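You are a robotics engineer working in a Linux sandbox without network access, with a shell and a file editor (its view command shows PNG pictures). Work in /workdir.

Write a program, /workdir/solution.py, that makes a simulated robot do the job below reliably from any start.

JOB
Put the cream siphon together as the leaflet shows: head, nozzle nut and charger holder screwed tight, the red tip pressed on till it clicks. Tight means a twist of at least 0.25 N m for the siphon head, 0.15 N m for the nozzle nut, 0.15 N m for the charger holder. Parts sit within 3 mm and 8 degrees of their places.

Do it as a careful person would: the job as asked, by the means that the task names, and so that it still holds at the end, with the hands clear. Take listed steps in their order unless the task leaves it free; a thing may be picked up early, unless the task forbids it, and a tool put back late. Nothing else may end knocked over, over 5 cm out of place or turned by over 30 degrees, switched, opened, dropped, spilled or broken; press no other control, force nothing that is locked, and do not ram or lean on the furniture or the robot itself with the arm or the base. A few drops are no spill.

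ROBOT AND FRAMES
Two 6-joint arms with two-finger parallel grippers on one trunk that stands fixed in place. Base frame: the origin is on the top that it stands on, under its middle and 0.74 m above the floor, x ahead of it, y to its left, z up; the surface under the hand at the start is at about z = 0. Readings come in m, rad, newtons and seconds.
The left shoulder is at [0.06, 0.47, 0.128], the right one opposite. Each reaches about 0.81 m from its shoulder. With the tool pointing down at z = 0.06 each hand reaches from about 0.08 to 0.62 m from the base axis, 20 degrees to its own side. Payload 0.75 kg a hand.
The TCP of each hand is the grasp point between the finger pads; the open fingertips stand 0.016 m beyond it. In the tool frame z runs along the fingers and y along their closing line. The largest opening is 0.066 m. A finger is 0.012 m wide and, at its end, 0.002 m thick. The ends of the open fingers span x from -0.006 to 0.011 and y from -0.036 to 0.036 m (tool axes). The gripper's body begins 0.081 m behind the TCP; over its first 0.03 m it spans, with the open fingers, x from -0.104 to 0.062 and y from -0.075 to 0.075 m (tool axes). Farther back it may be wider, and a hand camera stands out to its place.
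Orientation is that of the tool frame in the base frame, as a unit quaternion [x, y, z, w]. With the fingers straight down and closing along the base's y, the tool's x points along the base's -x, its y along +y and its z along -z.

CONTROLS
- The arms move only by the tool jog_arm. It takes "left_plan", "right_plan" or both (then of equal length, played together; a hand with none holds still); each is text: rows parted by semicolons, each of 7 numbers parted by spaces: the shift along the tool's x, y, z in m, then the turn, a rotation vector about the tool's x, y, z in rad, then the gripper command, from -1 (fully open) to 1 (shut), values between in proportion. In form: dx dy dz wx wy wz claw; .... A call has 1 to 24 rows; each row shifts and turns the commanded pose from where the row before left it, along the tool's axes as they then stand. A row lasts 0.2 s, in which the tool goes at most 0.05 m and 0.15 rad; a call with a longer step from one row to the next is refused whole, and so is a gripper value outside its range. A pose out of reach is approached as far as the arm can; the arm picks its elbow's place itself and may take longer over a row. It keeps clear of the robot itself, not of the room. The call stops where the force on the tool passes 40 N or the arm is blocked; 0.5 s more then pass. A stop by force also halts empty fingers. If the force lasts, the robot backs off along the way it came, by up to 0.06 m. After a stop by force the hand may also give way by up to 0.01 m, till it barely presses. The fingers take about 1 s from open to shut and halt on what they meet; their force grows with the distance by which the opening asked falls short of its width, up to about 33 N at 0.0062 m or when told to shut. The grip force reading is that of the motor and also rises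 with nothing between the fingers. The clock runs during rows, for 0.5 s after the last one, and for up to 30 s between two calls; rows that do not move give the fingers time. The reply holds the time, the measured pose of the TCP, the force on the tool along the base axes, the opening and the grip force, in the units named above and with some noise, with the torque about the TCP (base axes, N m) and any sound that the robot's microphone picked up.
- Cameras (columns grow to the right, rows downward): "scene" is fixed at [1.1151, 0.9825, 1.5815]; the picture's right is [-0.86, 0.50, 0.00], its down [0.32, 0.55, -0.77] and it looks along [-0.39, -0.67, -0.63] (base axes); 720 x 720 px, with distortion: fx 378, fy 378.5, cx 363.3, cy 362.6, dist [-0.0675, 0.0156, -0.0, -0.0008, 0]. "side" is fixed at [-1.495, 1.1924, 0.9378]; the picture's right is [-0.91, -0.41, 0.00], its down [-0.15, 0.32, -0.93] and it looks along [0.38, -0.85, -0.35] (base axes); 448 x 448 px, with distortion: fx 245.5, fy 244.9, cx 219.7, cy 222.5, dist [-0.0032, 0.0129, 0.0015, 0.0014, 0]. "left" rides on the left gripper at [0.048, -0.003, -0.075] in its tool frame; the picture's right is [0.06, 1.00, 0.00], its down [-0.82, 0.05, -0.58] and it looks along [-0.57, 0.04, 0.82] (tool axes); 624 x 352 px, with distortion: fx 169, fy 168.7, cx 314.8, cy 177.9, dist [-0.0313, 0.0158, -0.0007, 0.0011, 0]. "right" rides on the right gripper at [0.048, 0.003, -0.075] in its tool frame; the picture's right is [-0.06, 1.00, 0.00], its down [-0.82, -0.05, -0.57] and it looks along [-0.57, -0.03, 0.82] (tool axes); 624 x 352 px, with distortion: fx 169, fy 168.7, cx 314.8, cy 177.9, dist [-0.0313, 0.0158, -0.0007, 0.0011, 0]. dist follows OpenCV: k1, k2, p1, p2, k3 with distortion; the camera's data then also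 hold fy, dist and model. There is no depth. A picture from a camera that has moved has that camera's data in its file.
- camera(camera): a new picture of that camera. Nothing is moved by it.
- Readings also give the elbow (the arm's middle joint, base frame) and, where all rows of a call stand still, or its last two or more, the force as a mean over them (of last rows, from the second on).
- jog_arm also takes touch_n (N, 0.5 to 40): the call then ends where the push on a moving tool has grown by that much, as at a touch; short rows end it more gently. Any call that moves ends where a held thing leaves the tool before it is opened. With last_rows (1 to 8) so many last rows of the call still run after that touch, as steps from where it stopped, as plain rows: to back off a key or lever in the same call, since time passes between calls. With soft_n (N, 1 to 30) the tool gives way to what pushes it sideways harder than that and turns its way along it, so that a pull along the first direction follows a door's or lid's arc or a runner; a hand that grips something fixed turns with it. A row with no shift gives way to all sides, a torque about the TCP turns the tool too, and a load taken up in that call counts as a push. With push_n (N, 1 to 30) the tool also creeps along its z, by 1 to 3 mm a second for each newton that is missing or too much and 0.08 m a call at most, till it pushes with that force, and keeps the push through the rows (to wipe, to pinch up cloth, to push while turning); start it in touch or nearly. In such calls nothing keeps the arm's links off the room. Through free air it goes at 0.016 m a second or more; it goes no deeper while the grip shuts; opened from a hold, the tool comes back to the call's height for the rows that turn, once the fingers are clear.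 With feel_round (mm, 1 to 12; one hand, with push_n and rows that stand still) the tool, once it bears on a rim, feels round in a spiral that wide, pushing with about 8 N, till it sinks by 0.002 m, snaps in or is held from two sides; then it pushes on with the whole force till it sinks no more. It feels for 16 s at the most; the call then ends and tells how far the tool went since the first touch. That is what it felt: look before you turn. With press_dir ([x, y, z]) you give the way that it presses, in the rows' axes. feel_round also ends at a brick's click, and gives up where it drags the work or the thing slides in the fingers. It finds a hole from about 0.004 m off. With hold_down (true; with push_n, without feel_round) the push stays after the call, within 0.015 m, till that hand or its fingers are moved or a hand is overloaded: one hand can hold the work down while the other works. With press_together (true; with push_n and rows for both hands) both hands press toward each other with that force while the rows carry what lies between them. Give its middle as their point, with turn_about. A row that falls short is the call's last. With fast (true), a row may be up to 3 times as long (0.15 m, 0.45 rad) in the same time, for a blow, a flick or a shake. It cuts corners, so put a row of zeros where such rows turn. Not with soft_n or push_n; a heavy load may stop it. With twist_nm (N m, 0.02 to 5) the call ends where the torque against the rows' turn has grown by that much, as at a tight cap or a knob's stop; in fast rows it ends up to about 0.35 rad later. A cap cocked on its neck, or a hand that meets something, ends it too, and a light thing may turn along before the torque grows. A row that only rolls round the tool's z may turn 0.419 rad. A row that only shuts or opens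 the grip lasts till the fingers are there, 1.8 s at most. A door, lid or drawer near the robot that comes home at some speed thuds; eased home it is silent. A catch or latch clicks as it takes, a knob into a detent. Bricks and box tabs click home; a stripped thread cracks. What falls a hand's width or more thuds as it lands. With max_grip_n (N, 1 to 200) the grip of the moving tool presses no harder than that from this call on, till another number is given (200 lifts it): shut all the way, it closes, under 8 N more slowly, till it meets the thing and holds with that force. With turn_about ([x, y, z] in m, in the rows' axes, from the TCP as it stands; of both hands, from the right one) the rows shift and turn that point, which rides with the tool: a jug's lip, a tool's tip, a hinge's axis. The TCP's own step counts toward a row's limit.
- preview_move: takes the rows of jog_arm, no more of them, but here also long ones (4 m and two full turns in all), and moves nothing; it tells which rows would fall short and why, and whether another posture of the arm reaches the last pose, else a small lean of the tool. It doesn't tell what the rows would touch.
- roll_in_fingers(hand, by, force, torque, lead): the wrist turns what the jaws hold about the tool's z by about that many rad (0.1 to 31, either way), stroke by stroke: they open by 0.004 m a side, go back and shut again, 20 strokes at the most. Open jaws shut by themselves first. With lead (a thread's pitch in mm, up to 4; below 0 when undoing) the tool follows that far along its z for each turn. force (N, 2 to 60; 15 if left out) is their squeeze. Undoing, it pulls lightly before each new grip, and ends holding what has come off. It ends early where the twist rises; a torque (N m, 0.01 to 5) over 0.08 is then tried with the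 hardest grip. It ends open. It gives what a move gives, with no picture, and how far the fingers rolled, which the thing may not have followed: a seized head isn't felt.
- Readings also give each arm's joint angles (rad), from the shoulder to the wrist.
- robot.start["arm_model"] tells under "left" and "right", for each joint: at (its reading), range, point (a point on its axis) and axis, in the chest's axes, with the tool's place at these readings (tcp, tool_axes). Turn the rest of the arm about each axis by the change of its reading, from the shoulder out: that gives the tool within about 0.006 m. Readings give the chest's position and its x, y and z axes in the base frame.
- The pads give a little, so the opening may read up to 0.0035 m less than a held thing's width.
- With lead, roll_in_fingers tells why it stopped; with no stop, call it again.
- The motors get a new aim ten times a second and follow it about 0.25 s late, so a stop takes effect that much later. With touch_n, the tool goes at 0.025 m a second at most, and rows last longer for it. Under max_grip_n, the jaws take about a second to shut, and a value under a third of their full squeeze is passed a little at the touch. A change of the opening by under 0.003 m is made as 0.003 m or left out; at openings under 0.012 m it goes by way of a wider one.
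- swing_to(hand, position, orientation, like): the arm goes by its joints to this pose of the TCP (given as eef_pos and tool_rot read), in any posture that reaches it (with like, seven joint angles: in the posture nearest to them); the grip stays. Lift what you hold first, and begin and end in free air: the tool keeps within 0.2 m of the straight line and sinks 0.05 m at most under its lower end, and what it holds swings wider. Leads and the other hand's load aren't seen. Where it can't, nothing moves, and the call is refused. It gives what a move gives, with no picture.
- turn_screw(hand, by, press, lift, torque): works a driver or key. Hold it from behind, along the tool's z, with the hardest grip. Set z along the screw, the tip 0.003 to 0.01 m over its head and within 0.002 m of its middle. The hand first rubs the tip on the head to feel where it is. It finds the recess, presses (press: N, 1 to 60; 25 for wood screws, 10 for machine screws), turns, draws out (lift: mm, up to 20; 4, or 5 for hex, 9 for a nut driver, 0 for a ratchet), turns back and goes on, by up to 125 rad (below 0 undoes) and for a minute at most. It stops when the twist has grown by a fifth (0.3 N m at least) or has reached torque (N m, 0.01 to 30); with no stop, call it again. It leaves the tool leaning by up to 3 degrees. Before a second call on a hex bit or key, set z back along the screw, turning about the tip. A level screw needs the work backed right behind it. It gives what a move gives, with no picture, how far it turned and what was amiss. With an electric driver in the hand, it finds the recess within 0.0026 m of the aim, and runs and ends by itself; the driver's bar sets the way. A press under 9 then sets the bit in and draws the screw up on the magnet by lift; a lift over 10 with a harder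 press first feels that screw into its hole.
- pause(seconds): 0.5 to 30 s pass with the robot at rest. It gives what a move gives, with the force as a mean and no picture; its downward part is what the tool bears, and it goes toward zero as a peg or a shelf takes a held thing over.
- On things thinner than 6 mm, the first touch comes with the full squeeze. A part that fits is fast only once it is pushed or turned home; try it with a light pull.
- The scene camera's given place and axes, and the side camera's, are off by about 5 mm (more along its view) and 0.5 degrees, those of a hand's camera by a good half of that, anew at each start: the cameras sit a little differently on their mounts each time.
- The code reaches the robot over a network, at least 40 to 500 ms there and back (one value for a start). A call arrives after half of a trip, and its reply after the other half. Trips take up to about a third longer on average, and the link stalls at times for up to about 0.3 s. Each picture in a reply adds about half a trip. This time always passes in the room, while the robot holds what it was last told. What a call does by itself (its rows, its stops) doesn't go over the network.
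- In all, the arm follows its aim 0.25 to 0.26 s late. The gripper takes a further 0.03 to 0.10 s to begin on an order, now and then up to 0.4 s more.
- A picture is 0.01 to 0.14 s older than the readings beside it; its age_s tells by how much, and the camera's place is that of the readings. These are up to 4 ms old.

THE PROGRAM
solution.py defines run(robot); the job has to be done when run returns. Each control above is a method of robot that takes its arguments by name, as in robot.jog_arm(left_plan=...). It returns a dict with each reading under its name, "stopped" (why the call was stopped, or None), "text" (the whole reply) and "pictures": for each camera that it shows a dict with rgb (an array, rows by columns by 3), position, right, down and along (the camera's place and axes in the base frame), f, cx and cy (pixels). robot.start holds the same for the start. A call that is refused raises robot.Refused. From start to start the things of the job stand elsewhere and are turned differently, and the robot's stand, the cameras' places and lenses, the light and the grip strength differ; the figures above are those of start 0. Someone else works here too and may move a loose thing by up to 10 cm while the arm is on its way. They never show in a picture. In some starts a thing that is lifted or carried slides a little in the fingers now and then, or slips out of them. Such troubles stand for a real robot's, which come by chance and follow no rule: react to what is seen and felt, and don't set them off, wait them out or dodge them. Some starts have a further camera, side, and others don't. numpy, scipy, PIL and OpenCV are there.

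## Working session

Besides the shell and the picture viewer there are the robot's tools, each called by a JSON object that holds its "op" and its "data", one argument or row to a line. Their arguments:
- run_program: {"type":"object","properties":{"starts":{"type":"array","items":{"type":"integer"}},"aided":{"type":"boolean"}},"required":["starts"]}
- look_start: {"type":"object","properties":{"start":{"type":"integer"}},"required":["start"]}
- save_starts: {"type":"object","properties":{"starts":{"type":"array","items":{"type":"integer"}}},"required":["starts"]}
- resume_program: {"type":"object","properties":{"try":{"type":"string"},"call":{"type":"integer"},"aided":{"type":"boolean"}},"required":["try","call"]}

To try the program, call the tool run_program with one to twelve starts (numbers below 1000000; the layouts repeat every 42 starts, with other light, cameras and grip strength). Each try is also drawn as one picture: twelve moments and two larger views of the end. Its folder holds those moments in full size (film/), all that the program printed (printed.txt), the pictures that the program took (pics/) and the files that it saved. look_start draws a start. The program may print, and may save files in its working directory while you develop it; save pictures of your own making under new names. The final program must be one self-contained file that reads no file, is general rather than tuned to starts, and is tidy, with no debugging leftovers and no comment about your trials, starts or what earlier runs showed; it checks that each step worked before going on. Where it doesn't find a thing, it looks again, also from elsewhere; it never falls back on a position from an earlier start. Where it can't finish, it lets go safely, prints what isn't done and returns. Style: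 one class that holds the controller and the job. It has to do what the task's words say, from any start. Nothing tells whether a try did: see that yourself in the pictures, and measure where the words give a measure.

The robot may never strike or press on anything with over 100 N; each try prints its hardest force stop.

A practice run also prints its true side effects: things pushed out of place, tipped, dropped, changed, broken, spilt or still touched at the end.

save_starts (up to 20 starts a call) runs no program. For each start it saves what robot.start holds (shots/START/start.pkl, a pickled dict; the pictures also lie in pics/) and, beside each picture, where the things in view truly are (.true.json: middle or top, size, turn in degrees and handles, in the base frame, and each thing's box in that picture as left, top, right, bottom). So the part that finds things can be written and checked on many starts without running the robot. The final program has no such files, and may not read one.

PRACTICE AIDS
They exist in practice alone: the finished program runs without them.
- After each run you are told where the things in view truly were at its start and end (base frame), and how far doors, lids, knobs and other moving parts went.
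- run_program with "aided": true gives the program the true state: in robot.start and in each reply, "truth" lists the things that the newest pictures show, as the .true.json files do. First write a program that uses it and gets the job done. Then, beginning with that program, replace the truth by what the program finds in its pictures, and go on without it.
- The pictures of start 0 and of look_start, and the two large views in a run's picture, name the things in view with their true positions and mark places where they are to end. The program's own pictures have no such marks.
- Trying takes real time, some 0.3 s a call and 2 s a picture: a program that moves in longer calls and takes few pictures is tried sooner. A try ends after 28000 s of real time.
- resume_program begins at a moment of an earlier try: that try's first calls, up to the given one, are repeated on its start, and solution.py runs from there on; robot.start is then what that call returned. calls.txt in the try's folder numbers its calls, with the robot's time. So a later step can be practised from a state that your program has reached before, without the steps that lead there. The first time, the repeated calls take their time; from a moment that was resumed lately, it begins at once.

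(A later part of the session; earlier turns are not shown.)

```bash
cd /workdir; ls; ls src; wc -l src/*.py harness.py; cat build.sh; cat src/a_head.py
```

```text
__pycache__
ba.py
build.sh
cal0.pkl
design.py
dev.py
fake.py
fit.py
geo.py
harness.py
ov.py
pics
plot.py
poses0.pkl
runs
sfm.py
shots
show.py
siphon.py
solution.py
src
start0
t1.py
t10.py
t11.py
t12.py
t2.py
t3.py
t4.py
t5.py
t6.py
t7.py
t8.py
t9.py
tools.py
tr2.pkl
v
a_head.py
b_parts.py
c_fit.py
d_motion.py
e_see.py
f_hands.py
g_screw.py
z_end.py
  219 src/a_head.py
  301 src/b_parts.py
  137 src/c_fit.py
  351 src/d_motion.py
   54 src/e_see.py
  191 src/f_hands.py
   43 src/g_screw.py
    6 src/z_end.py
  104 harness.py
 1406 total
#!/bin/bash
cd /workdir; cat src/[a-z]_*.py > siphon.py; python -c "import siphon"
"""Puts the cream siphon together with two arms, guided by the two hand cameras.

The arms first calibrate themselves from pictures of the room. Each part is then found by fitting its
outline to several pictures, taken up, lined up over its seat while the other hand's camera watches from
the side, set in, and screwed or pressed home while the other hand holds the bottle.
"""
from itertools import combinations
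from types import SimpleNamespace as Record

import cv2
import numpy as np
from scipy import ndimage
from scipy.sparse import coo_matrix, csgraph
from scipy.spatial import ConvexHull, cKDTree
from scipy.spatial.transform import Rotation

MM = 0.001
UP = np.array([0.0, 0.0, 1.0])

# ---------------------------------------------------------------- geometry


def unit(v):
    v = np.asarray(v, float)
    return v / np.maximum(np.linalg.norm(v, axis=-1, keepdims=True), 1e-12)


def length(v):
    return np.linalg.norm(v, axis=-1)


def turn(axis, angle):
    """Rotation about a coordinate axis, for one angle or an array of them."""
    angle = np.asarray(angle, float)
    i, j = (axis + 1) % 3, (axis + 2) % 3
    R = np.zeros(angle.shape + (3, 3))
    R[..., axis, axis] = 1
    R[..., i, i] = R[..., j, j] = np.cos(angle)
    R[..., j, i] = np.sin(angle)
    R[..., i, j] = -np.sin(angle)
    return R


def rotation(v):
    return Rotation.from_rotvec(v).as_matrix()


def rotvec(R):
    return Rotation.from_matrix(R).as_rotvec()


def pose(R=np.eye(3), p=(0.0, 0.0, 0.0)):
    R, p = np.asarray(R, float), np.asarray(p, float)
    M = np.zeros(np.broadcast_shapes(R.shape[:-2], p.shape[:-1]) + (4, 4))
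    M[..., :3, :3], M[..., :3, 3], M[..., 3, 3] = R, p, 1
    return M


def invert(M):
    R = np.swapaxes(M[..., :3, :3], -1, -2)
    return pose(R, -(R @ M[..., :3, 3:])[..., 0])


def apply(M, points):
    return np.asarray(points) @ np.swapaxes(M[..., :3, :3], -1, -2) + (M[..., None, :3, 3] if M.ndim > 2 else M[:3, 3])


def shifted(M, by):
    return pose(M[..., :3, :3], M[..., :3, 3] + by)


def frame(z, x=(1.0, 0.013, 0.007)):
    """Axes with the given z, and with x as near to the given one as can be."""
    z = unit(z)
    y = unit(np.cross(z, x))
    return np.stack([np.cross(y, z), y, np.broadcast_to(z, y.shape)], -1)


def pointing(heading, tilt=0.0, lean=0.0):
    """Tool axes: fingers down, then tilted toward the heading that the hand's camera faces."""
    return turn(2, heading) @ turn(1, -np.asarray(tilt)) @ turn(0, lean) @ np.diag([-1.0, 1.0, -1.0])


def between(A, B, shares):
    swing = rotvec(B[:3, :3] @ A[:3, :3].T)
    return pose(rotation(np.outer(shares, swing)) @ A[:3, :3], A[:3, 3] + np.outer(shares, B[:3, 3] - A[:3, 3]))


def skew(v):
    return np.cross(np.eye(3), v[..., None, :])


# ---------------------------------------------------------------- the arms

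SIDE = {"left": 1.0, "right": -1.0}
OTHER = {"left": "right", "right": "left"}
SHOULDER = np.array([0.06, 0.47, 0.128])
UPPER_ARM = np.array([0.05955, 0.0, 0.3])
FOREARM, HAND = 0.3, 0.1997
LOWEST = np.array([-3.054, -1.815, 0.035, -3.054, -1.832, -3.054])
HIGHEST = np.array([3.054, 1.221, 3.106, 3.054, 2.199, 3.054])
PLAY = np.array([0.0015, 0.016, 0.006, 0.001, 0.001, 0.001])  # half of each joint's dead band from friction
TRAVEL = np.array([1.5, 1.5, 1.2, 0.7, 0.8, 0.5])  # what a radian of each joint counts in a path's length
WIDEST, FINGERTIP = 0.066, 0.016
PAD = np.array([0.003, 0.0, 0.006])  # middle of the finger pads, tool frame

# Balls that cover the hand (x, y, z, radius in mm); those of a finger count y from its inner face.
FINGER_BALLS = MM * np.array([
    (0, 1.5, 13, 3), (6.5, 1.5, 13, 3), (0, 2.5, 6, 3.5), (7, 2.5, 6, 3.5), (1, 4.5, -3, 4.5), (8, 4.5, -3, 4.5),
    (1, 6.5, -13, 6), (11, 6.5, -13, 6), (2, 9, -26, 8), (13, 9, -26, 8), (4, 15, -44, 13), (18, 15, -44, 13),
    (5, 19, -62, 16), (18, 19, -62, 16)])
BODY_BALLS = MM * np.array(
    [(x, y, -100, 24) for x in (-15, 15) for y in (-58, -29, 0, 29, 58)]
    + [(47, 0, -86, 19), (-52, 0, -115, 28), (-84, 0, -114, 26), (-70, 0, -135, 26), (-7, 0, -148, 46), (0, 0, -200, 45)])
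# A finger as two convex pieces, by cross sections: z, least x, greatest x, inner y, outer y in mm.
FINGER_PIECES = ([(16, -2.5, 9, 0, 2), (-37, -7, 21, 1.3, 21)],
                 [(-35, -7, 20, 1.3, 20), (-44, -8, 30, 1.5, 32), (-60, -9, 33, 2, 35), (-85, -12, 14, 2.5, 45)])
BODY_PIECES = ([(-75, -35, 35, -78, 78), (-130, -35, 35, -78, 78)], [(-95, -106, -30, -25, 25), (-150, -90, -30, -25, 25)],
               [(-130, -45, 35, -40, 40), (-240, -45, 45, -45, 45)])


def chain(side, q):
    """Tool pose, joint axes and a point on each axis, for one set of joint angles or many."""
    q = np.moveaxis(np.asarray(q, float), -1, 0)
    upper = turn(2, -side * q[0]) @ turn(1, q[1])
    fore = upper @ turn(1, q[2] - np.pi / 2)
    bent = fore @ turn(0, -side * q[3]) @ turn(1, q[4])
    R = bent @ turn(0, -side * q[5]) @ turn(1, np.pi / 2)
    zero = np.zeros(upper.shape[:-1])
    shoulder = zero + SHOULDER * (1, side, 1)
    elbow = shoulder + upper @ UPPER_ARM
    wrist = elbow + FOREARM * fore[..., 0]
    axes = np.stack([zero - side * UP, upper[..., 1], upper[..., 1], -side * fore[..., 0], bent[..., 1], -side * bent[..., 0]], -2)
    return pose(R, wrist + HAND * R[..., 2]), axes, np.stack([shoulder, shoulder, elbow, wrist, wrist, wrist], -2)


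def jacobian(side, q, point=(0.0, 0.0, 0.0)):
    tool, axes, pivots = chain(side, q)
    return np.vstack([np.cross(axes, apply(tool, point) - pivots).T, axes.T])


def postures(side, tool):
    """Both wrist postures for each tool pose; NaN where it is out of reach."""
    span = tool[..., :3, 3] - HAND * tool[..., :3, 2] - SHOULDER * (1, side, 1)
    heading, out, far, upper = np.arctan2(span[..., 1], span[..., 0]), length(span[..., :2]), length(span), length(UPPER_ARM)
    with np.errstate(invalid="ignore"):
        lean = np.arctan2(out, span[..., 2]) - np.arccos((upper ** 2 + far ** 2 - FOREARM ** 2) / (2 * upper * far))
    pitch = -np.arctan2(span[..., 2] - upper * np.cos(lean), out - upper * np.sin(lean))
    lift = lean - np.arctan2(UPPER_ARM[0], UPPER_ARM[2])
    A = turn(1, -pitch) @ turn(2, -heading) @ tool[..., :3, :3] @ turn(1, -np.pi / 2)
    return np.stack([np.stack([-side * heading, lift, pitch - lift + np.pi / 2,
                               -side * np.arctan2(s * A[..., 1, 0], -s * A[..., 2, 0]), s * np.arccos(A[..., 0, 0].clip(-1, 1)),
                               -side * np.arctan2(s * A[..., 0, 1], s * A[..., 0, 2])], -1) for s in (1, -1)], -2)


def nearest(options, q):
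    """Of two wrist postures the one nearer to q, with its rolls counted on from those of q."""
    options = q + (options - q + np.pi) % (2 * np.pi) - np.pi
    return options[np.argmin(np.abs(options - q).sum(-1))]


def weight_torque(side, q):
    """About the torque that each joint bears from the arm's weight."""
    tool, axes, pivots = chain(side, q)
    shoulder, elbow, wrist = (pivots[..., i:i + 1, :] for i in (0, 2, 3))
    links = (((shoulder + elbow) / 2, 8.0, 1), ((elbow + wrist) / 2, 7.0, 2),
             (wrist + 0.09 * tool[..., None, :3, 2] - 0.02 * tool[..., None, :3, 0], 9.0, 5))
    return sum(weight * (np.cross(middle - pivots, -UP) * axes).sum(-1) * (np.arange(6) <= last) for middle, weight, last in links)


# An arm's errors: joint offsets, joint sag per N m, shift and tilt of its foot, shift and turn of its camera.
ERROR_SPREAD = np.array([0.035] * 6 + [1e-6, 0.002, 0.003, 0.005, 0.005, 0.005]
                        + [0.002, 0.002, 0.002, 0.003, 0.003, 1e-6] + [0.003] * 3 + [0.005] * 3)


def foot_pose(side, errors):
    R, foot = rotation(errors[15:18]), SHOULDER * (1, side, 0)
    return pose(R, foot - R @ foot + errors[12:15])


def true_angles(side, errors, q):
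    return q + errors[:6] + errors[6:12] * weight_torque(side, q)


def true_tool(side, errors, q):
    return foot_pose(side, errors) @ chain(side, true_angles(side, errors, q))[0]


def true_mount(errors, mount):
    return pose(rotation(errors[21:24]), errors[18:21]) @ mount


def hand_balls(opening):
    fingers = FINGER_BALLS + (0, opening / 2, 0, 0)
    return np.vstack([fingers, fingers * (1, -1, 1, 1), BODY_BALLS])


def hull(sections, side=1, offset=0.0):
    corners = [(x * MM, side * (y * MM + offset), z * MM) for z, x0, x1, y0, y1 in sections for x in (x0, x1) for y in (y0, y1)]
    return np.unique(ConvexHull(corners).equations.round(7), axis=0)


def hand_hulls(opening, body):
    fingers = [hull(piece, side, opening / 2) for piece in FINGER_PIECES for side in (1, -1)]
    return fingers + [hull(piece) for piece in BODY_PIECES if body]


def behind_hulls(hulls, eye, points, margin):
    """Which points are hidden from the eye by convex pieces; the pieces count wider by a margin per metre of distance."""
    hidden = np.zeros(len(points), bool)
    rays = points - eye
    for planes in hulls:
        start = planes[:, :3] @ eye + planes[:, 3]
        rate = rays @ planes[:, :3].T - margin * length(rays)[:, None]
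        at = -start / np.where(np.abs(rate) < 1e-12, 1e-12, rate)
        hidden |= np.where(rate < 0, at, 0).max(1).clip(0) < np.where(rate >= 0, at, 1).min(1).clip(max=1)
    return hidden
```

```bash
cd /workdir; cat src/b_parts.py src/c_fit.py
```

```text
# ---------------------------------------------------------------- the parts

SAMPLE = 0.6 * MM  # spacing of outline points
DEPTH_CELL, RIM = 0.25 * MM, 120  # the map of a solid's cross section: its cells, and how many of them lie round it


def solid(profile, place=np.eye(4)):
    """A solid of revolution. The profile is a closed outline: radius, height (mm) and how plainly that corner shows."""
    table = np.array(profile, float)
    corners, creases = table[:, :2] * MM, table[:, 2]
    steps = np.roll(corners, -1, 0) - corners
    normals = unit(steps[:, ::-1] * (1, -1))
    rings, walls = [], []
    for corner, step, before, after, crease in zip(corners, steps, np.roll(normals, 1, 0), normals, creases):
        convex = before[0] * after[1] - before[1] * after[0] > 0
        if corner[0] > 0 and (convex or crease):
            angles = np.linspace(0, 2 * np.pi, int(2 * np.pi * corner[0] / SAMPLE), endpoint=False)
            rings.append(np.column_stack([np.tile([*corner, *before, *after, crease, convex], (len(angles), 1)), angles]))
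        if after[0] > 0.05:
            count = max(1, round(length(step) / SAMPLE))
            walls.append(np.column_stack([corner + np.outer((np.arange(count) + 0.5) / count, step), np.tile(after, (count, 1))]))
    radius, low, high = corners[:, 0].max(), corners[:, 1].min(), corners[:, 1].max()
    middle = int(radius / DEPTH_CELL) + RIM
    filled = np.zeros((int((high - low) / DEPTH_CELL) + 2 * RIM, 2 * middle + 1), np.uint8)
    for side in (1, -1):
        cv2.fillPoly(filled, [np.round(16 * ((corners * (side, 1) - (0, low)) / DEPTH_CELL + (middle, RIM))).astype(np.int32)], 1, shift=4)
    depth = (cv2.distanceTransform(filled, cv2.DIST_L2, 5) - cv2.distanceTransform(1 - filled, cv2.DIST_L2, 5))[:, middle:] * DEPTH_CELL
    return Record(place=place, rings=np.vstack(rings), walls=np.vstack(walls), depth=depth, radius=radius, low=low, high=high)


def depth_in(body, points):
    """How deep the points (in the solid's frame) lie in it; negative outside."""
    spots = np.stack([(points[..., 2] - body.low) / DEPTH_CELL + RIM, length(points[..., :2]) / DEPTH_CELL], -1)
    cells = (spots + 0.5).clip(0, np.array(body.depth.shape) - 1).astype(int)
    return body.depth[cells[..., 0], cells[..., 1]] - DEPTH_CELL * (length(spots - cells) - 1).clip(0) * 0.85


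def rod(start, end, radius):
    start, end = np.array(start, float), np.array(end, float)
    size = length(end - start)
    return solid([(0, 0, 0), (radius, 0, 0), (radius, size, 0), (0, size, 0)], pose(frame(end - start, (0, 1, 0)), start * MM))


def outline(body, eye, stride):
    """Contours and creases of a solid as seen from the eye: points, tangents, outward normals, weights, contour flags."""
    away, bearing = np.hypot(eye[0], eye[1]), np.arctan2(eye[1], eye[0])
    r, z, r0, z0, r1, z1, crease, convex, angle = body.rings[::stride].T
    across, above = away * np.cos(angle - bearing) - r, eye[2] - z
    front0, front1 = r0 * across + z0 * above > 0, r1 * across + z1 * above > 0
    contour = (front0 != front1) & (convex > 0)
    keep = contour | (front0 & front1 & (crease > 0))
    rings = np.column_stack([r, z, r0 + r1, z0 + z1, angle, np.where(contour, 1, crease), contour])[keep]
    walls = body.walls[stride // 2::stride]
    cosine = (walls[:, 0] - walls[:, 3] * (eye[2] - walls[:, 1]) / walls[:, 2]) / max(away, 1e-9)
    walls, cosine = walls[np.abs(cosine) < 1], cosine[np.abs(cosine) < 1]
    walls = [np.column_stack([walls, bearing + side * np.arccos(cosine), np.ones((len(walls), 2))]) for side in (1, -1)]
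    r, z, out, rise, angle, weight, contour = np.vstack([rings, *walls]).T
    radial = np.column_stack([np.cos(angle), np.sin(angle), 0 * angle])
    normals = unit(radial * out[:, None] + UP * rise[:, None])
    tangents = np.cross(UP, radial)
    tangents[len(rings):] = np.cross(normals, tangents)[len(rings):]
    return radial * r[:, None] + UP * z[:, None], tangents, normals, weight, contour > 0


def behind_solid(body, eye, points):
    """Which points the solid hides from the eye, all in the solid's frame."""
    rays = eye - points
    far = length(rays)
    rays = rays / far[:, None]
    flat = np.maximum((rays[:, :2] ** 2).sum(1), 1e-9)
    middle = -(points[:, :2] * rays[:, :2]).sum(1) / flat
    half = np.sqrt(np.maximum(middle ** 2 - ((points[:, :2] ** 2).sum(1) - body.radius ** 2) / flat, 0))
    ends = (np.array([[body.low], [body.high]]) - points[:, 2]) / np.where(np.abs(rays[:, 2]) < 1e-9, 1e-9, rays[:, 2])
    first = np.maximum(np.maximum(middle - half, ends.min(0)), 0)
    last = np.minimum(np.minimum(middle + half, ends.max(0)), far)
    hidden = last - first > 0.7 * MM
    along = first[hidden, None] + (last - first)[hidden, None] * np.linspace(0.1, 0.98, 26) ** 1.5
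    inside = points[hidden, None] + rays[hidden, None] * along[..., None]
    hidden[hidden] = (depth_in(body, inside) > 0.55 * MM).any(1)
    return hidden


VALVE = np.array([16.0, 0.0, 0.0]) * MM  # the two bosses, in the head's frame
INLET = np.array([-15.6, 0.0, 0.0]) * MM
# Each part's z runs from the end that goes on first to the end that stays on top.
SHAPES = {
    "bottle": [solid([(0, 0, 0), (30, 0, 1), (30, 9, 1), (29.9, 107, 0), (28.5, 115, 0), (24.2, 123, 0), (24, 140, 1),
                      (21.4, 140, 1), (21.4, 100, 0), (0, 100, 0)])],
    "gasket": [solid([(15.8, 0, 1), (20.3, 0, 1), (20.3, 8.3, 0), (23.3, 8.3, 1), (23.3, 11, 1), (15.8, 11, 1)])],
    "head": [solid([(0, 22, 0), (25, 22, 0), (25, 0, 1), (29.9, 0, 1), (29.9, 15, 0.3), (29.9, 22, 0), (26.9, 28.3, 1), (0, 28.3, 0)]),
             solid([(4.3, 26, 0), (7.1, 26, 0), (7.1, 28.3, 0.3), (7.1, 46, 1), (4.3, 46, 1)], pose(p=VALVE)),
             solid([(4.8, 26, 0), (9.2, 26, 0), (9.2, 28.3, 0.3), (9.2, 42.3, 1), (4.8, 42.3, 1)], pose(p=INLET)),
             rod((23, 0, 37), (36, 0, 38), 3), rod((35, 0, 38), (47, 0, 12), 3)],
    "piston": [solid([(0, 0, 0), (3.5, 0, 1), (3.5, 17.5, 0), (5.9, 17.5, 1), (5.9, 26, 0.5), (0, 26, 0)])],
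    "nut": [solid([(7.5, 0, 1), (11.5, 0, 1), (11.5, 18, 0.3), (11.2, 21.5, 1), (4.5, 21.5, 0.3), (4.5, 34, 1), (3.2, 34, 1),
                   (3.2, 18, 0), (7.5, 18, 0)])],
    "charger": [solid([(0, 0, 0), (4.2, 0, 1), (4.2, 11, 0.3), (6.9, 14.8, 0), (8.8, 20, 0), (8.8, 56, 0), (7.7, 60.3, 0),
                       (4.5, 64, 0.3), (0, 64, 0)])],
    "holder": [solid([(10, 0, 0.7), (13.5, 0, 0.7), (13.5, 66, 0), (11.5, 73, 0.3), (0, 73, 0), (0, 69, 0), (10, 69, 0)])],
    "tip": [solid([(4.7, 0, 1), (7.7, 0, 0.7), (7.7, 16, 0), (9.1, 25.7, 0), (7.9, 32.8, 0), (5.5, 37.6, 0.5), (4.5, 37.6, 1)])],
    "nest": [solid([(4.5, 0, 0), (16, 0, 0.5), (16, 14, 0.7), (4.5, 14, 1)])],
}
SHAPES["other nest"] = SHAPES["nest"]
SHAPES["sweep"] = [rod((0, 0, 128), (0, 0, 230), 55), rod((0, 0, 230), (0, 0, 400), 115)]  # what the screwing hand needs over the bottle
HEIGHT = {name: solids[0].high for name, solids in SHAPES.items()}
RADIUS = {name: solids[0].radius for name, solids in SHAPES.items()}


def taken(height, depth, width, force, tilt, level, aside=0.0):
    return Record(height=height * MM, depth=depth * MM, width=width * MM, force=force, tilt=tilt, level=level, aside=aside * MM)


# Where the pads meet each part's axis and how far that is from the fingertips, its width there (mm), the squeeze (N),
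# how far the hand may tilt when the part stands (rad), and how much a tilt counts against the grasp.
GRIPS = {"bottle": taken(133, 7, 48, 200, 0.9, 0.3), "gasket": taken(9.6, 3.6, 8, 8, 0.6, 1.0, 19.3), "head": taken(13, 8, 59.8, 200, 0.7, 0.5),
         "piston": taken(22, 3.5, 11.8, 15, 0.9, 0.0), "nut": taken(12, 8, 23, 20, 0.9, 0.0), "charger": taken(44, 7, 17.6, 20, 0.9, 0.0),
         "holder": taken(48, 9, 27, 20, 0.9, 0.0), "tip": taken(10, 5.5, 15.4, 12, 0.9, 0.0)}
# The part that each part goes on, the middle of the mouth there, and how far it goes down from the mouth by itself.
SEATS = {"gasket": ("bottle", 0.14 * UP, 0.004), "head": ("bottle", 0.1427 * UP, 0.012), "piston": ("head", VALVE + 0.046 * UP, 0.016),
         "nut": ("head", VALVE + 0.0545 * UP, 0.012), "charger": ("head", INLET + 0.0423 * UP, 0.011),
         "holder": ("head", INLET + 0.095 * UP, 0.055), "tip": ("nut", 0.034 * UP, 0.008)}


def centred(place, grip):
    """The place of a part in the tool's frame once the pads have squared it up between them."""
    middle, axis = apply(place, grip.height * UP), unit(place[:3, 2] * (1, 0, 1))
    middle[1] = np.sign(middle[1]) * grip.aside
    return pose(frame(axis, place[:3, 0]), middle - grip.height * axis)


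def distance_to(name, place, points):
    """About how far the points are from a part."""
    return -np.max([depth_in(body, apply(invert(place @ body.place), points)) for body in SHAPES[name]], 0)


def part_balls(name):
    radius, height = RADIUS[name], HEIGHT[name]
    size = min(radius, height / 2)
    ring = [(0, 0)] if size > 0.9 * radius else [(np.cos(a), np.sin(a)) for a in np.arange(10) * np.pi / 5]
    levels = np.linspace(size, height - size, int(np.ceil((height - 2 * size) / size)) + 1)
    balls = [((radius - size) * x, (radius - size) * y, z, 1.15 * size) for x, y in ring for z in levels]
    extras = [(*apply(body.place, (0, 0, z)), 1.4 * body.radius) for body in SHAPES[name][1:] for z in (body.low, body.high)]
    return np.array(balls + extras)


def middle_of(name, place):
    return apply(place, (0, 0, HEIGHT[name] / 2))


# ---------------------------------------------------------------- pictures


def picture_pose(picture):
    u, _, v = np.linalg.svd(np.column_stack([picture["right"], picture["down"], picture["along"]]))
    return pose(u @ v, picture["position"])


def lens_of(picture):
    return Record(focal=np.array([picture["f"], picture.get("fy", picture["f"])]), centre=np.array([picture["cx"], picture["cy"]]),
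                  warp=np.array(picture.get("dist", [0.0] * 5), float), size=np.array(picture["rgb"].shape[1::-1]))


def project(lens, camera, points):
    local = (points - camera[:3, 3]) @ camera[:3, :3]
    flat = local[..., :2] / np.maximum(local[..., 2:], 1e-4)
    r2 = np.minimum((flat ** 2).sum(-1, keepdims=True), 9)
    k1, k2, p1, p2 = lens.warp[:4]
    warped = flat * (1 + k1 * r2 + k2 * r2 ** 2 + 2 * (flat @ (p2, p1))[..., None]) + r2 * (p2, p1)
    return warped * lens.focal + lens.centre


def rays_of(lens, pixels):
    matrix = np.array([[lens.focal[0], 0, lens.centre[0]], [0, lens.focal[1], lens.centre[1]], [0, 0, 1]])
    flat = cv2.undistortPointsIter(np.asarray(pixels, float).reshape(-1, 1, 2), matrix, lens.warp, None, None, (3, 40, 1e-9))
    return unit(np.column_stack([flat[:, 0], np.ones(len(flat))]))


def sample(image, pixels):
    grid = np.float32(pixels).reshape(-1, pixels.shape[-2], 2)
    values = cv2.remap(image, grid, None, cv2.INTER_LINEAR, borderMode=cv2.BORDER_REPLICATE)
    return values.reshape(pixels.shape[:-1] + image.shape[2:])


def in_sight(view, points, margin=2.0):
    """Which points lie in the picture, and not behind a hand (margin in pixels)."""
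    pixels = project(view.lens, view.camera, points)
    seen = (pixels > 2).all(-1) & (pixels < view.lens.size - 3).all(-1)
    for to_tool, hulls in view.hands:
        seen[seen] = ~behind_hulls(hulls, apply(to_tool, view.camera[:3, 3]), apply(to_tool, points[seen]), margin / view.lens.focal[0])
    return seen


def features(view):
    """Features off the robot's hands: their rays in the camera's frame, and their descriptions.

    They are sought in a stereographic redrawing of the picture, in which shapes stay the same all over the wide view."""
    scale, half = 2.6 * view.lens.focal[0], np.array([285, 200])

    def rays_at(spots):
        flat = (spots - half) / scale
        square = (flat ** 2).sum(-1, keepdims=True)
        return np.concatenate([2 * flat, 1 - square], -1) / (1 + square)

    grid = np.dstack(np.meshgrid(np.arange(2 * half[0]), np.arange(2 * half[1])))
    drawn = sample(view.smooth.mean(2), project(view.lens, np.eye(4), rays_at(grid)))
    points, marks = cv2.SIFT_create(contrastThreshold=0.01, enable_precise_upscale=True).detectAndCompute(np.uint8(drawn), None)
    spots, sizes = np.array([point.pt for point in points]), np.array([point.size for point in points])
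    rays = rays_at(spots)
    pixels = project(view.lens, np.eye(4), rays)
    keep = in_sight(view, apply(view.camera, 2 * rays), margin=6) & (sizes < 14) & (np.minimum(pixels, view.lens.size - pixels).min(1) > 6)
    return Record(rays=rays[keep], marks=np.sqrt(marks / marks.sum(1, keepdims=True))[keep], sizes=sizes[keep],
                  spots=np.unique(spots[keep], axis=0, return_index=True, return_inverse=True)[1:])


def matches(first, second, cameras, gate):
    """Pairs of features that look alike and whose rays meet within the gate (rad), with how unlike they are."""
    rays0, rays1 = first.rays @ cameras[0][:3, :3].T, second.rays @ cameras[1][:3, :3].T
    base = unit(cameras[1][:3, 3] - cameras[0][:3, 3])
    fits = np.abs(np.float32(unit(np.cross(base, rays0))) @ np.float32(rays1.T)) < gate
    fits &= np.arccos(rays1 @ base) > np.arccos(rays0 @ base)[:, None] - gate
    alike = (first.marks @ second.marks.T) * fits
    best = alike.argmax(1)
    runner_up, winner = np.sqrt(2 - 2 * np.partition(alike, -2, 1)[:, -2:].clip(max=1)).T
    i = np.flatnonzero((alike.argmax(0)[best] == np.arange(len(best))) & (winner < 0.8 * runner_up) & (winner < 0.42))
    if gate > 0.05 and len(i) >= 10:
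        flat0, flat1 = (rays[:, :2] / rays[:, 2:] for rays in (first.rays[i], second.rays[best[i]]))
        agree = cv2.findEssentialMat(flat0, flat1, np.eye(3), cv2.RANSAC, 0.99, 0.006, 300)[1]
        i = i[:0] if agree is None else i[agree.ravel() > 0]
    i = i if len(i) >= (10 if gate > 0.05 else 5) else i[:0]
    return [(unlike, *pair) for unlike, *pair in zip(winner[i], *(f.spots[0][f.spots[1].ravel()][k] for f, k in ((first, i), (second, best[i]))))]


def tracks(found, cameras, gate):
    """Features followed through several pictures: for each sighting its picture, its track and its ray."""
    links = sorted((unlike, (a, i), (b, j)) for a, b in combinations(range(len(found)), 2)
                   for unlike, i, j in matches(found[a], found[b], (cameras[a], cameras[b]), gate))
    track_of = {}
    for _, *ends in links:
        one, two = (track_of.setdefault(end, {end[0]: end[1]}) for end in ends)
        if not one.keys() & two.keys():
            both = {**one, **two}
            eyes = cameras[list(both), :3, 3]
            rays = np.array([cameras[a, :3, :3] @ found[a].rays[i] for a, i in both.items()])
            if len(both) == 2 or gate > 0.05 or length(unit(meeting_point(eyes, rays) - eyes) - rays).max() < gate:
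                track_of.update(dict.fromkeys(both.items(), both))
    chosen = {id(track): track for track in track_of.values() if len(track) >= 3}.values()
    sightings = np.array([(a, number, *found[a].rays[i]) for number, track in enumerate(chosen) for a, i in track.items()])
    return sightings[:, 0].astype(int), sightings[:, 1].astype(int), sightings[:, 2:]


def meeting_point(eyes, rays):
    across = np.eye(3) - rays[:, :, None] * rays[:, None]
    return np.linalg.solve(across.sum(0) + 1e-7 * np.eye(3), (across @ eyes[..., None]).sum(0)[:, 0] + 1e-6 * rays[0])


def summed(index, values, count):
    total = np.zeros((count,) + values.shape[1:])
    np.add.at(total, index, values)
    return total


def adjust_bundle(cameras_of, errors, spread, picture, track, rays, focal, widths):
    """The errors with which all sightings agree; also the tracked points, their scatter (m) and the misses (pixels)."""
    cameras = cameras_of(errors)
    n, m = len(cameras), track.max() + 1
    seen = (cameras[picture, :3, :3] @ rays[..., None])[..., 0]
    eyes, across = cameras[picture, :3, 3], np.eye(3) - seen[:, :, None] * seen[:, None]
    points = np.linalg.solve(summed(track, across, m) + 1e-6 * np.eye(3), summed(track, across @ eyes[..., None], m))[..., 0]
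    ahead = summed(track, ((points[track] - eyes) * seen).sum(1), m) / np.bincount(track)
    unlikely = ((ahead < 0.05) | (ahead > 6))[track]
    points[track[unlikely]] = (eyes + 2 * seen)[unlikely]
    for width in widths:
        cameras = cameras_of(errors)
        moved = np.array([cameras_of(errors + 1e-6 * e) for e in np.eye(len(errors))])
        spin = moved[..., :3, :3] @ np.swapaxes(cameras[:, :3, :3], 1, 2)
        by_error = np.concatenate([moved[..., :3, 3] - cameras[:, :3, 3], spin[..., [2, 0, 1], [1, 2, 0]]], -1).reshape(len(errors), -1).T / 1e-6
        seen = (cameras[picture, :3, :3] @ rays[..., None])[..., 0]
        span = points[track] - cameras[picture, :3, 3]
        far, toward = length(span), unit(span)
        miss = (toward - seen) * focal
        trust = (1 / (1 + (length(miss) / width) ** 2) / 0.3 ** 2)[:, None, None]
        by_point = (np.eye(3) - toward[:, :, None] * toward[:, None]) * (focal / far)[:, None, None]
        by_camera = np.concatenate([-by_point, skew(seen) * focal], 2)
        point_t, camera_t = trust * np.swapaxes(by_point, 1, 2), trust * np.swapaxes(by_camera, 1, 2)
        ranges = summed(track, far, m) / np.bincount(track)
        scatter = np.linalg.inv(summed(track, point_t @ by_point, m) + np.eye(3) / (0.3 * ranges[:, None, None]) ** 2)
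        point_pull = summed(track, point_t @ miss[..., None], m)
        shared = np.zeros((m, n, 6, 3))
        shared[track, picture] = camera_t @ by_point
        shared = shared.reshape(m, 6 * n, 3)
        reduced = -np.tensordot(shared @ scatter, shared, ((0, 2), (0, 2)))
        for i, block in enumerate(summed(picture, camera_t @ by_camera, n)):
            reduced[6 * i:6 * i + 6, 6 * i:6 * i + 6] += block
        pull = summed(picture, camera_t @ miss[..., None], n).ravel() - (shared @ (scatter @ point_pull)).sum(0).ravel()
        change = -np.linalg.solve(by_error.T @ reduced @ by_error + np.diag(spread ** -2), by_error.T @ pull + errors / spread ** 2)
        moves = -(scatter @ (point_pull + ((by_error @ change) @ shared)[..., None]))[..., 0]
        errors = errors + change
        points = points + moves * np.minimum(1, 0.4 * ranges / (length(moves) + 1e-9))[:, None]
    return errors, points, np.sqrt(np.trace(scatter, axis1=1, axis2=2)), length(miss)


# ---------------------------------------------------------------- fitting outlines to pictures


def visible_outline(view, parts, screens, spacing=2.0):
    """The outline points of the parts (name: place) that the picture can show; the screens only hide."""
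    eye, pieces = view.camera[:3, 3], []
    for name, place in parts.items():
        stride = max(1, round(spacing * length(middle_of(name, place) - eye) / view.lens.focal[0] / SAMPLE))
        for body in SHAPES[name]:
            M = place @ body.place
            points, tangents, normals, weights, contour = outline(body, apply(invert(M), eye), stride)
            pieces.append((apply(M, points), tangents @ M[:3, :3].T, normals @ M[:3, :3].T, weights, contour, np.full(len(points), name)))
    columns = [np.concatenate(column) for column in zip(*pieces)]
    points = columns[0]
    seen = in_sight(view, points)
    for name, place in {**screens, **parts}.items():
        for body in SHAPES[name]:
            back = invert(place @ body.place)
            seen[seen] = ~behind_solid(body, apply(back, eye), apply(back, points[seen]))
    return [column[seen] for column in columns]


def edges_near(view, parts, screens, reach):
    """For each outline point the picture's edges across it, within reach pixels: their offsets and strengths."""
    points, tangents, normals, weights, contour, names = visible_outline(view, parts, screens)
    if len(points) < 4:
        return None
    pixels = project(view.lens, view.camera, points)
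    slopes = np.stack([project(view.lens, view.camera, points + 1e-5 * e) - pixels for e in np.eye(3)], -1) / 1e-5
    along = unit((slopes @ tangents[..., None])[..., 0])
    across = along[:, ::-1] * (-1, 1)
    across *= np.where((across * (slopes @ normals[..., None])[..., 0]).sum(1) < 0, -1, 1)[:, None]
    steps = np.arange(-2 * reach - 3, 2 * reach + 4) / 2
    line = pixels[:, None] + across[:, None] * steps[:, None]
    colours = sum(sample(view.smooth, line + k * along[:, None]) for k in (-1.0, 0.0, 1.0)) / 3
    change = ndimage.convolve1d(length(colours[:, 2:] - colours[:, :-2]), [0.25, 0.5, 0.25], 1)
    before, here, after = change[:, 1:-3], change[:, 2:-2], change[:, 3:-1]
    peak = (here >= before) & (here > after)
    offsets = steps[3:-3] + peak * 0.25 * (after - before) / np.maximum(2 * here - before - after, 1e-6)
    strengths = peak * here ** 2 / (here ** 2 + 5.0 ** 2)
    best = np.argsort(-strengths, 1)[:, :reach + 1]
    return Record(points=points, pixels=pixels, across=across, weights=weights, names=names, contour=contour, slopes=(across[:, None] @ slopes)[:, 0],
                  offsets=np.take_along_axis(offsets, best, 1), strengths=np.take_along_axis(strengths, best, 1))


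def agreement(offsets, strengths, shift, width):
    return strengths * np.exp(-0.5 * ((offsets - shift[..., None]) / width) ** 2)


def group(parts, shift, tilt=0.0, spin=0.0, pivot=None):
    """Parts that move as one, with the spread of their place: shift (m), tilt and spin about the vertical (rad)."""
    name, place = next(iter(parts.items()))
    spread = np.r_[np.broadcast_to(shift, 3), tilt, tilt, spin] + 1e-6
    return Record(parts=dict(parts), spread=spread, pivot=middle_of(name, place) if pivot is None else np.array(pivot), score=0.0)


def fit(groups, views, screens=(), slack=0.0004, reaches=(6, 3, 2)):
    """Moves the groups till their outlines lie on the pictures' edges. Each camera may be off by its slack."""
    slack = np.broadcast_to(slack, len(views))
    spread = np.concatenate([g.spread for g in groups] + [np.repeat(slack + 1e-6, 3)])
    total = np.zeros(len(spread))
    views = [Record(**vars(view)) for view in views]
    screens = dict(screens)
    for reach in reaches:
        everything = {**screens, **{name: place for g in groups for name, place in g.parts.items()}}
        found, blocks, owners = [], [], []
        for i, g in enumerate(groups):
            g.score, g.count, g.scatter = 0.0, 0, np.diag(g.spread ** 2)
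            for j, view in enumerate(views):
                edges = edges_near(view, g.parts, everything, reach)
                if edges:
                    block = np.zeros((len(edges.points), len(spread)))
                    block[:, 6 * i:6 * i + 6] = np.hstack([edges.slopes, np.cross(edges.points - g.pivot, edges.slopes)])
                    block[:, 6 * len(groups) + 3 * j:][:, :3] = -edges.slopes
                    found.append(edges)
                    blocks.append(block)
                    owners.append(np.full(len(block), i))
        if not found:
            return groups
        J, owner = np.vstack(blocks), np.concatenate(owners)
        offsets, strengths, weights = (np.concatenate([getattr(e, key) for e in found]) for key in ("offsets", "strengths", "weights"))
        change = np.zeros(len(spread))
        for width in np.geomspace(0.5 * reach, max(0.5, 0.2 * reach), 10):
            shares = agreement(offsets, strengths, J @ change, width)
            shares *= (0.4 * weights / width ** 2 / (shares.sum(1) + 0.15))[:, None]
            information = J.T @ (J * shares.sum(1)[:, None]) + np.diag(spread ** -2)
            change = np.linalg.solve(information, J.T @ (shares * offsets).sum(1) - total / spread ** 2)
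        total += change
        met, scatter = agreement(offsets, strengths, J @ change, 0.7).max(1), np.linalg.inv(information)
        for i, g in enumerate(groups):
            shift, R = change[6 * i:6 * i + 3], rotation(change[6 * i + 3:6 * i + 6])
            g.parts = {name: pose(R, g.pivot + shift - R @ g.pivot) @ place for name, place in g.parts.items()}
            g.pivot, g.count, g.scatter = g.pivot + shift, (owner == i).sum(), scatter[6 * i:6 * i + 6, 6 * i:6 * i + 6]
            g.score = (met * weights)[owner == i].sum() / (weights[owner == i].sum() + 5)
        for view, shift in zip(views, change[6 * len(groups):].reshape(-1, 3)):
            view.camera = shifted(view.camera, shift)
            view.hands = [(to_tool @ pose(p=-shift), hulls) for to_tool, hulls in view.hands[:1]] + view.hands[1:]
    return groups




def edge_maps(view):
    """For eight directions, how plainly an edge runs across that direction at each pixel."""
    if not hasattr(view, "edges"):
        gx, gy = (cv2.Sobel(view.smooth, cv2.CV_32F, *order, scale=0.125) for order in ((1, 0), (0, 1)))
        xx, xy, yy = (gx * gx).sum(2), (gx * gy).sum(2), (gy * gy).sum(2)
        doubled = np.arange(8)[:, None, None] * np.pi / 4
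        maps = ((xx - yy) * np.cos(doubled) + 2 * xy * np.sin(doubled)) / (xx + yy + 4.0 ** 2)
        view.edges = np.float16([cv2.GaussianBlur(np.float32(np.maximum(m, 0) ** 2 + 0.5 * np.minimum(m, 0)), (0, 0), 0.7) for m in maps])
    return view.edges


def sweep(view, parts, screens, reach):
    """How well the parts' outline meets the picture's edges when shifted by up to reach pixels each way."""
    points, tangents, _, weights, _, _ = visible_outline(view, parts, screens, 2.5)
    total = np.zeros((2 * reach + 1, 2 * reach + 1), np.float32)
    pixels = project(view.lens, view.camera, points)
    along = project(view.lens, view.camera, points + 1e-4 * tangents) - pixels
    directions = np.round(np.arctan2(along[:, 0], -along[:, 1]) * 8 / np.pi).astype(int) % 8
    maps = np.pad(edge_maps(view), ((0, 0), (reach, reach), (reach, reach)))
    for (x, y), direction, weight in zip(np.round(pixels).astype(int), directions, weights):
        total += np.float32(weight) * maps[direction, y:y + 2 * reach + 1, x:x + 2 * reach + 1]
    return total / (weights.sum() + 10)


def search(parts, views, screens, span, rise=0.004):
    """The shift, within the span and the rise, that best lays the parts' outlines on the pictures' edges; and its score."""
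    middle = middle_of(*next(iter(parts.items())))
    shifts = np.stack(np.meshgrid(*(np.arange(-round(r / MM), round(r / MM) + 1) * MM for r in (span, span, rise))), -1).reshape(-1, 3)
    scores = -0.03 * ((shifts / (span, span, rise + 1e-6)) ** 2).sum(1)
    for view in views:
        moves = project(view.lens, view.camera, middle + shifts) - project(view.lens, view.camera, middle)
        reach = int(min(np.abs(moves).max(), 80)) + 2
        spread = cv2.dilate(sweep(view, parts, screens, reach), np.ones((2 + (len(views) > 1),) * 2))
        scores += ndimage.map_coordinates(spread, (moves + reach).T[::-1], order=1) / len(views)
    return shifts[scores.argmax()], scores.max()
```

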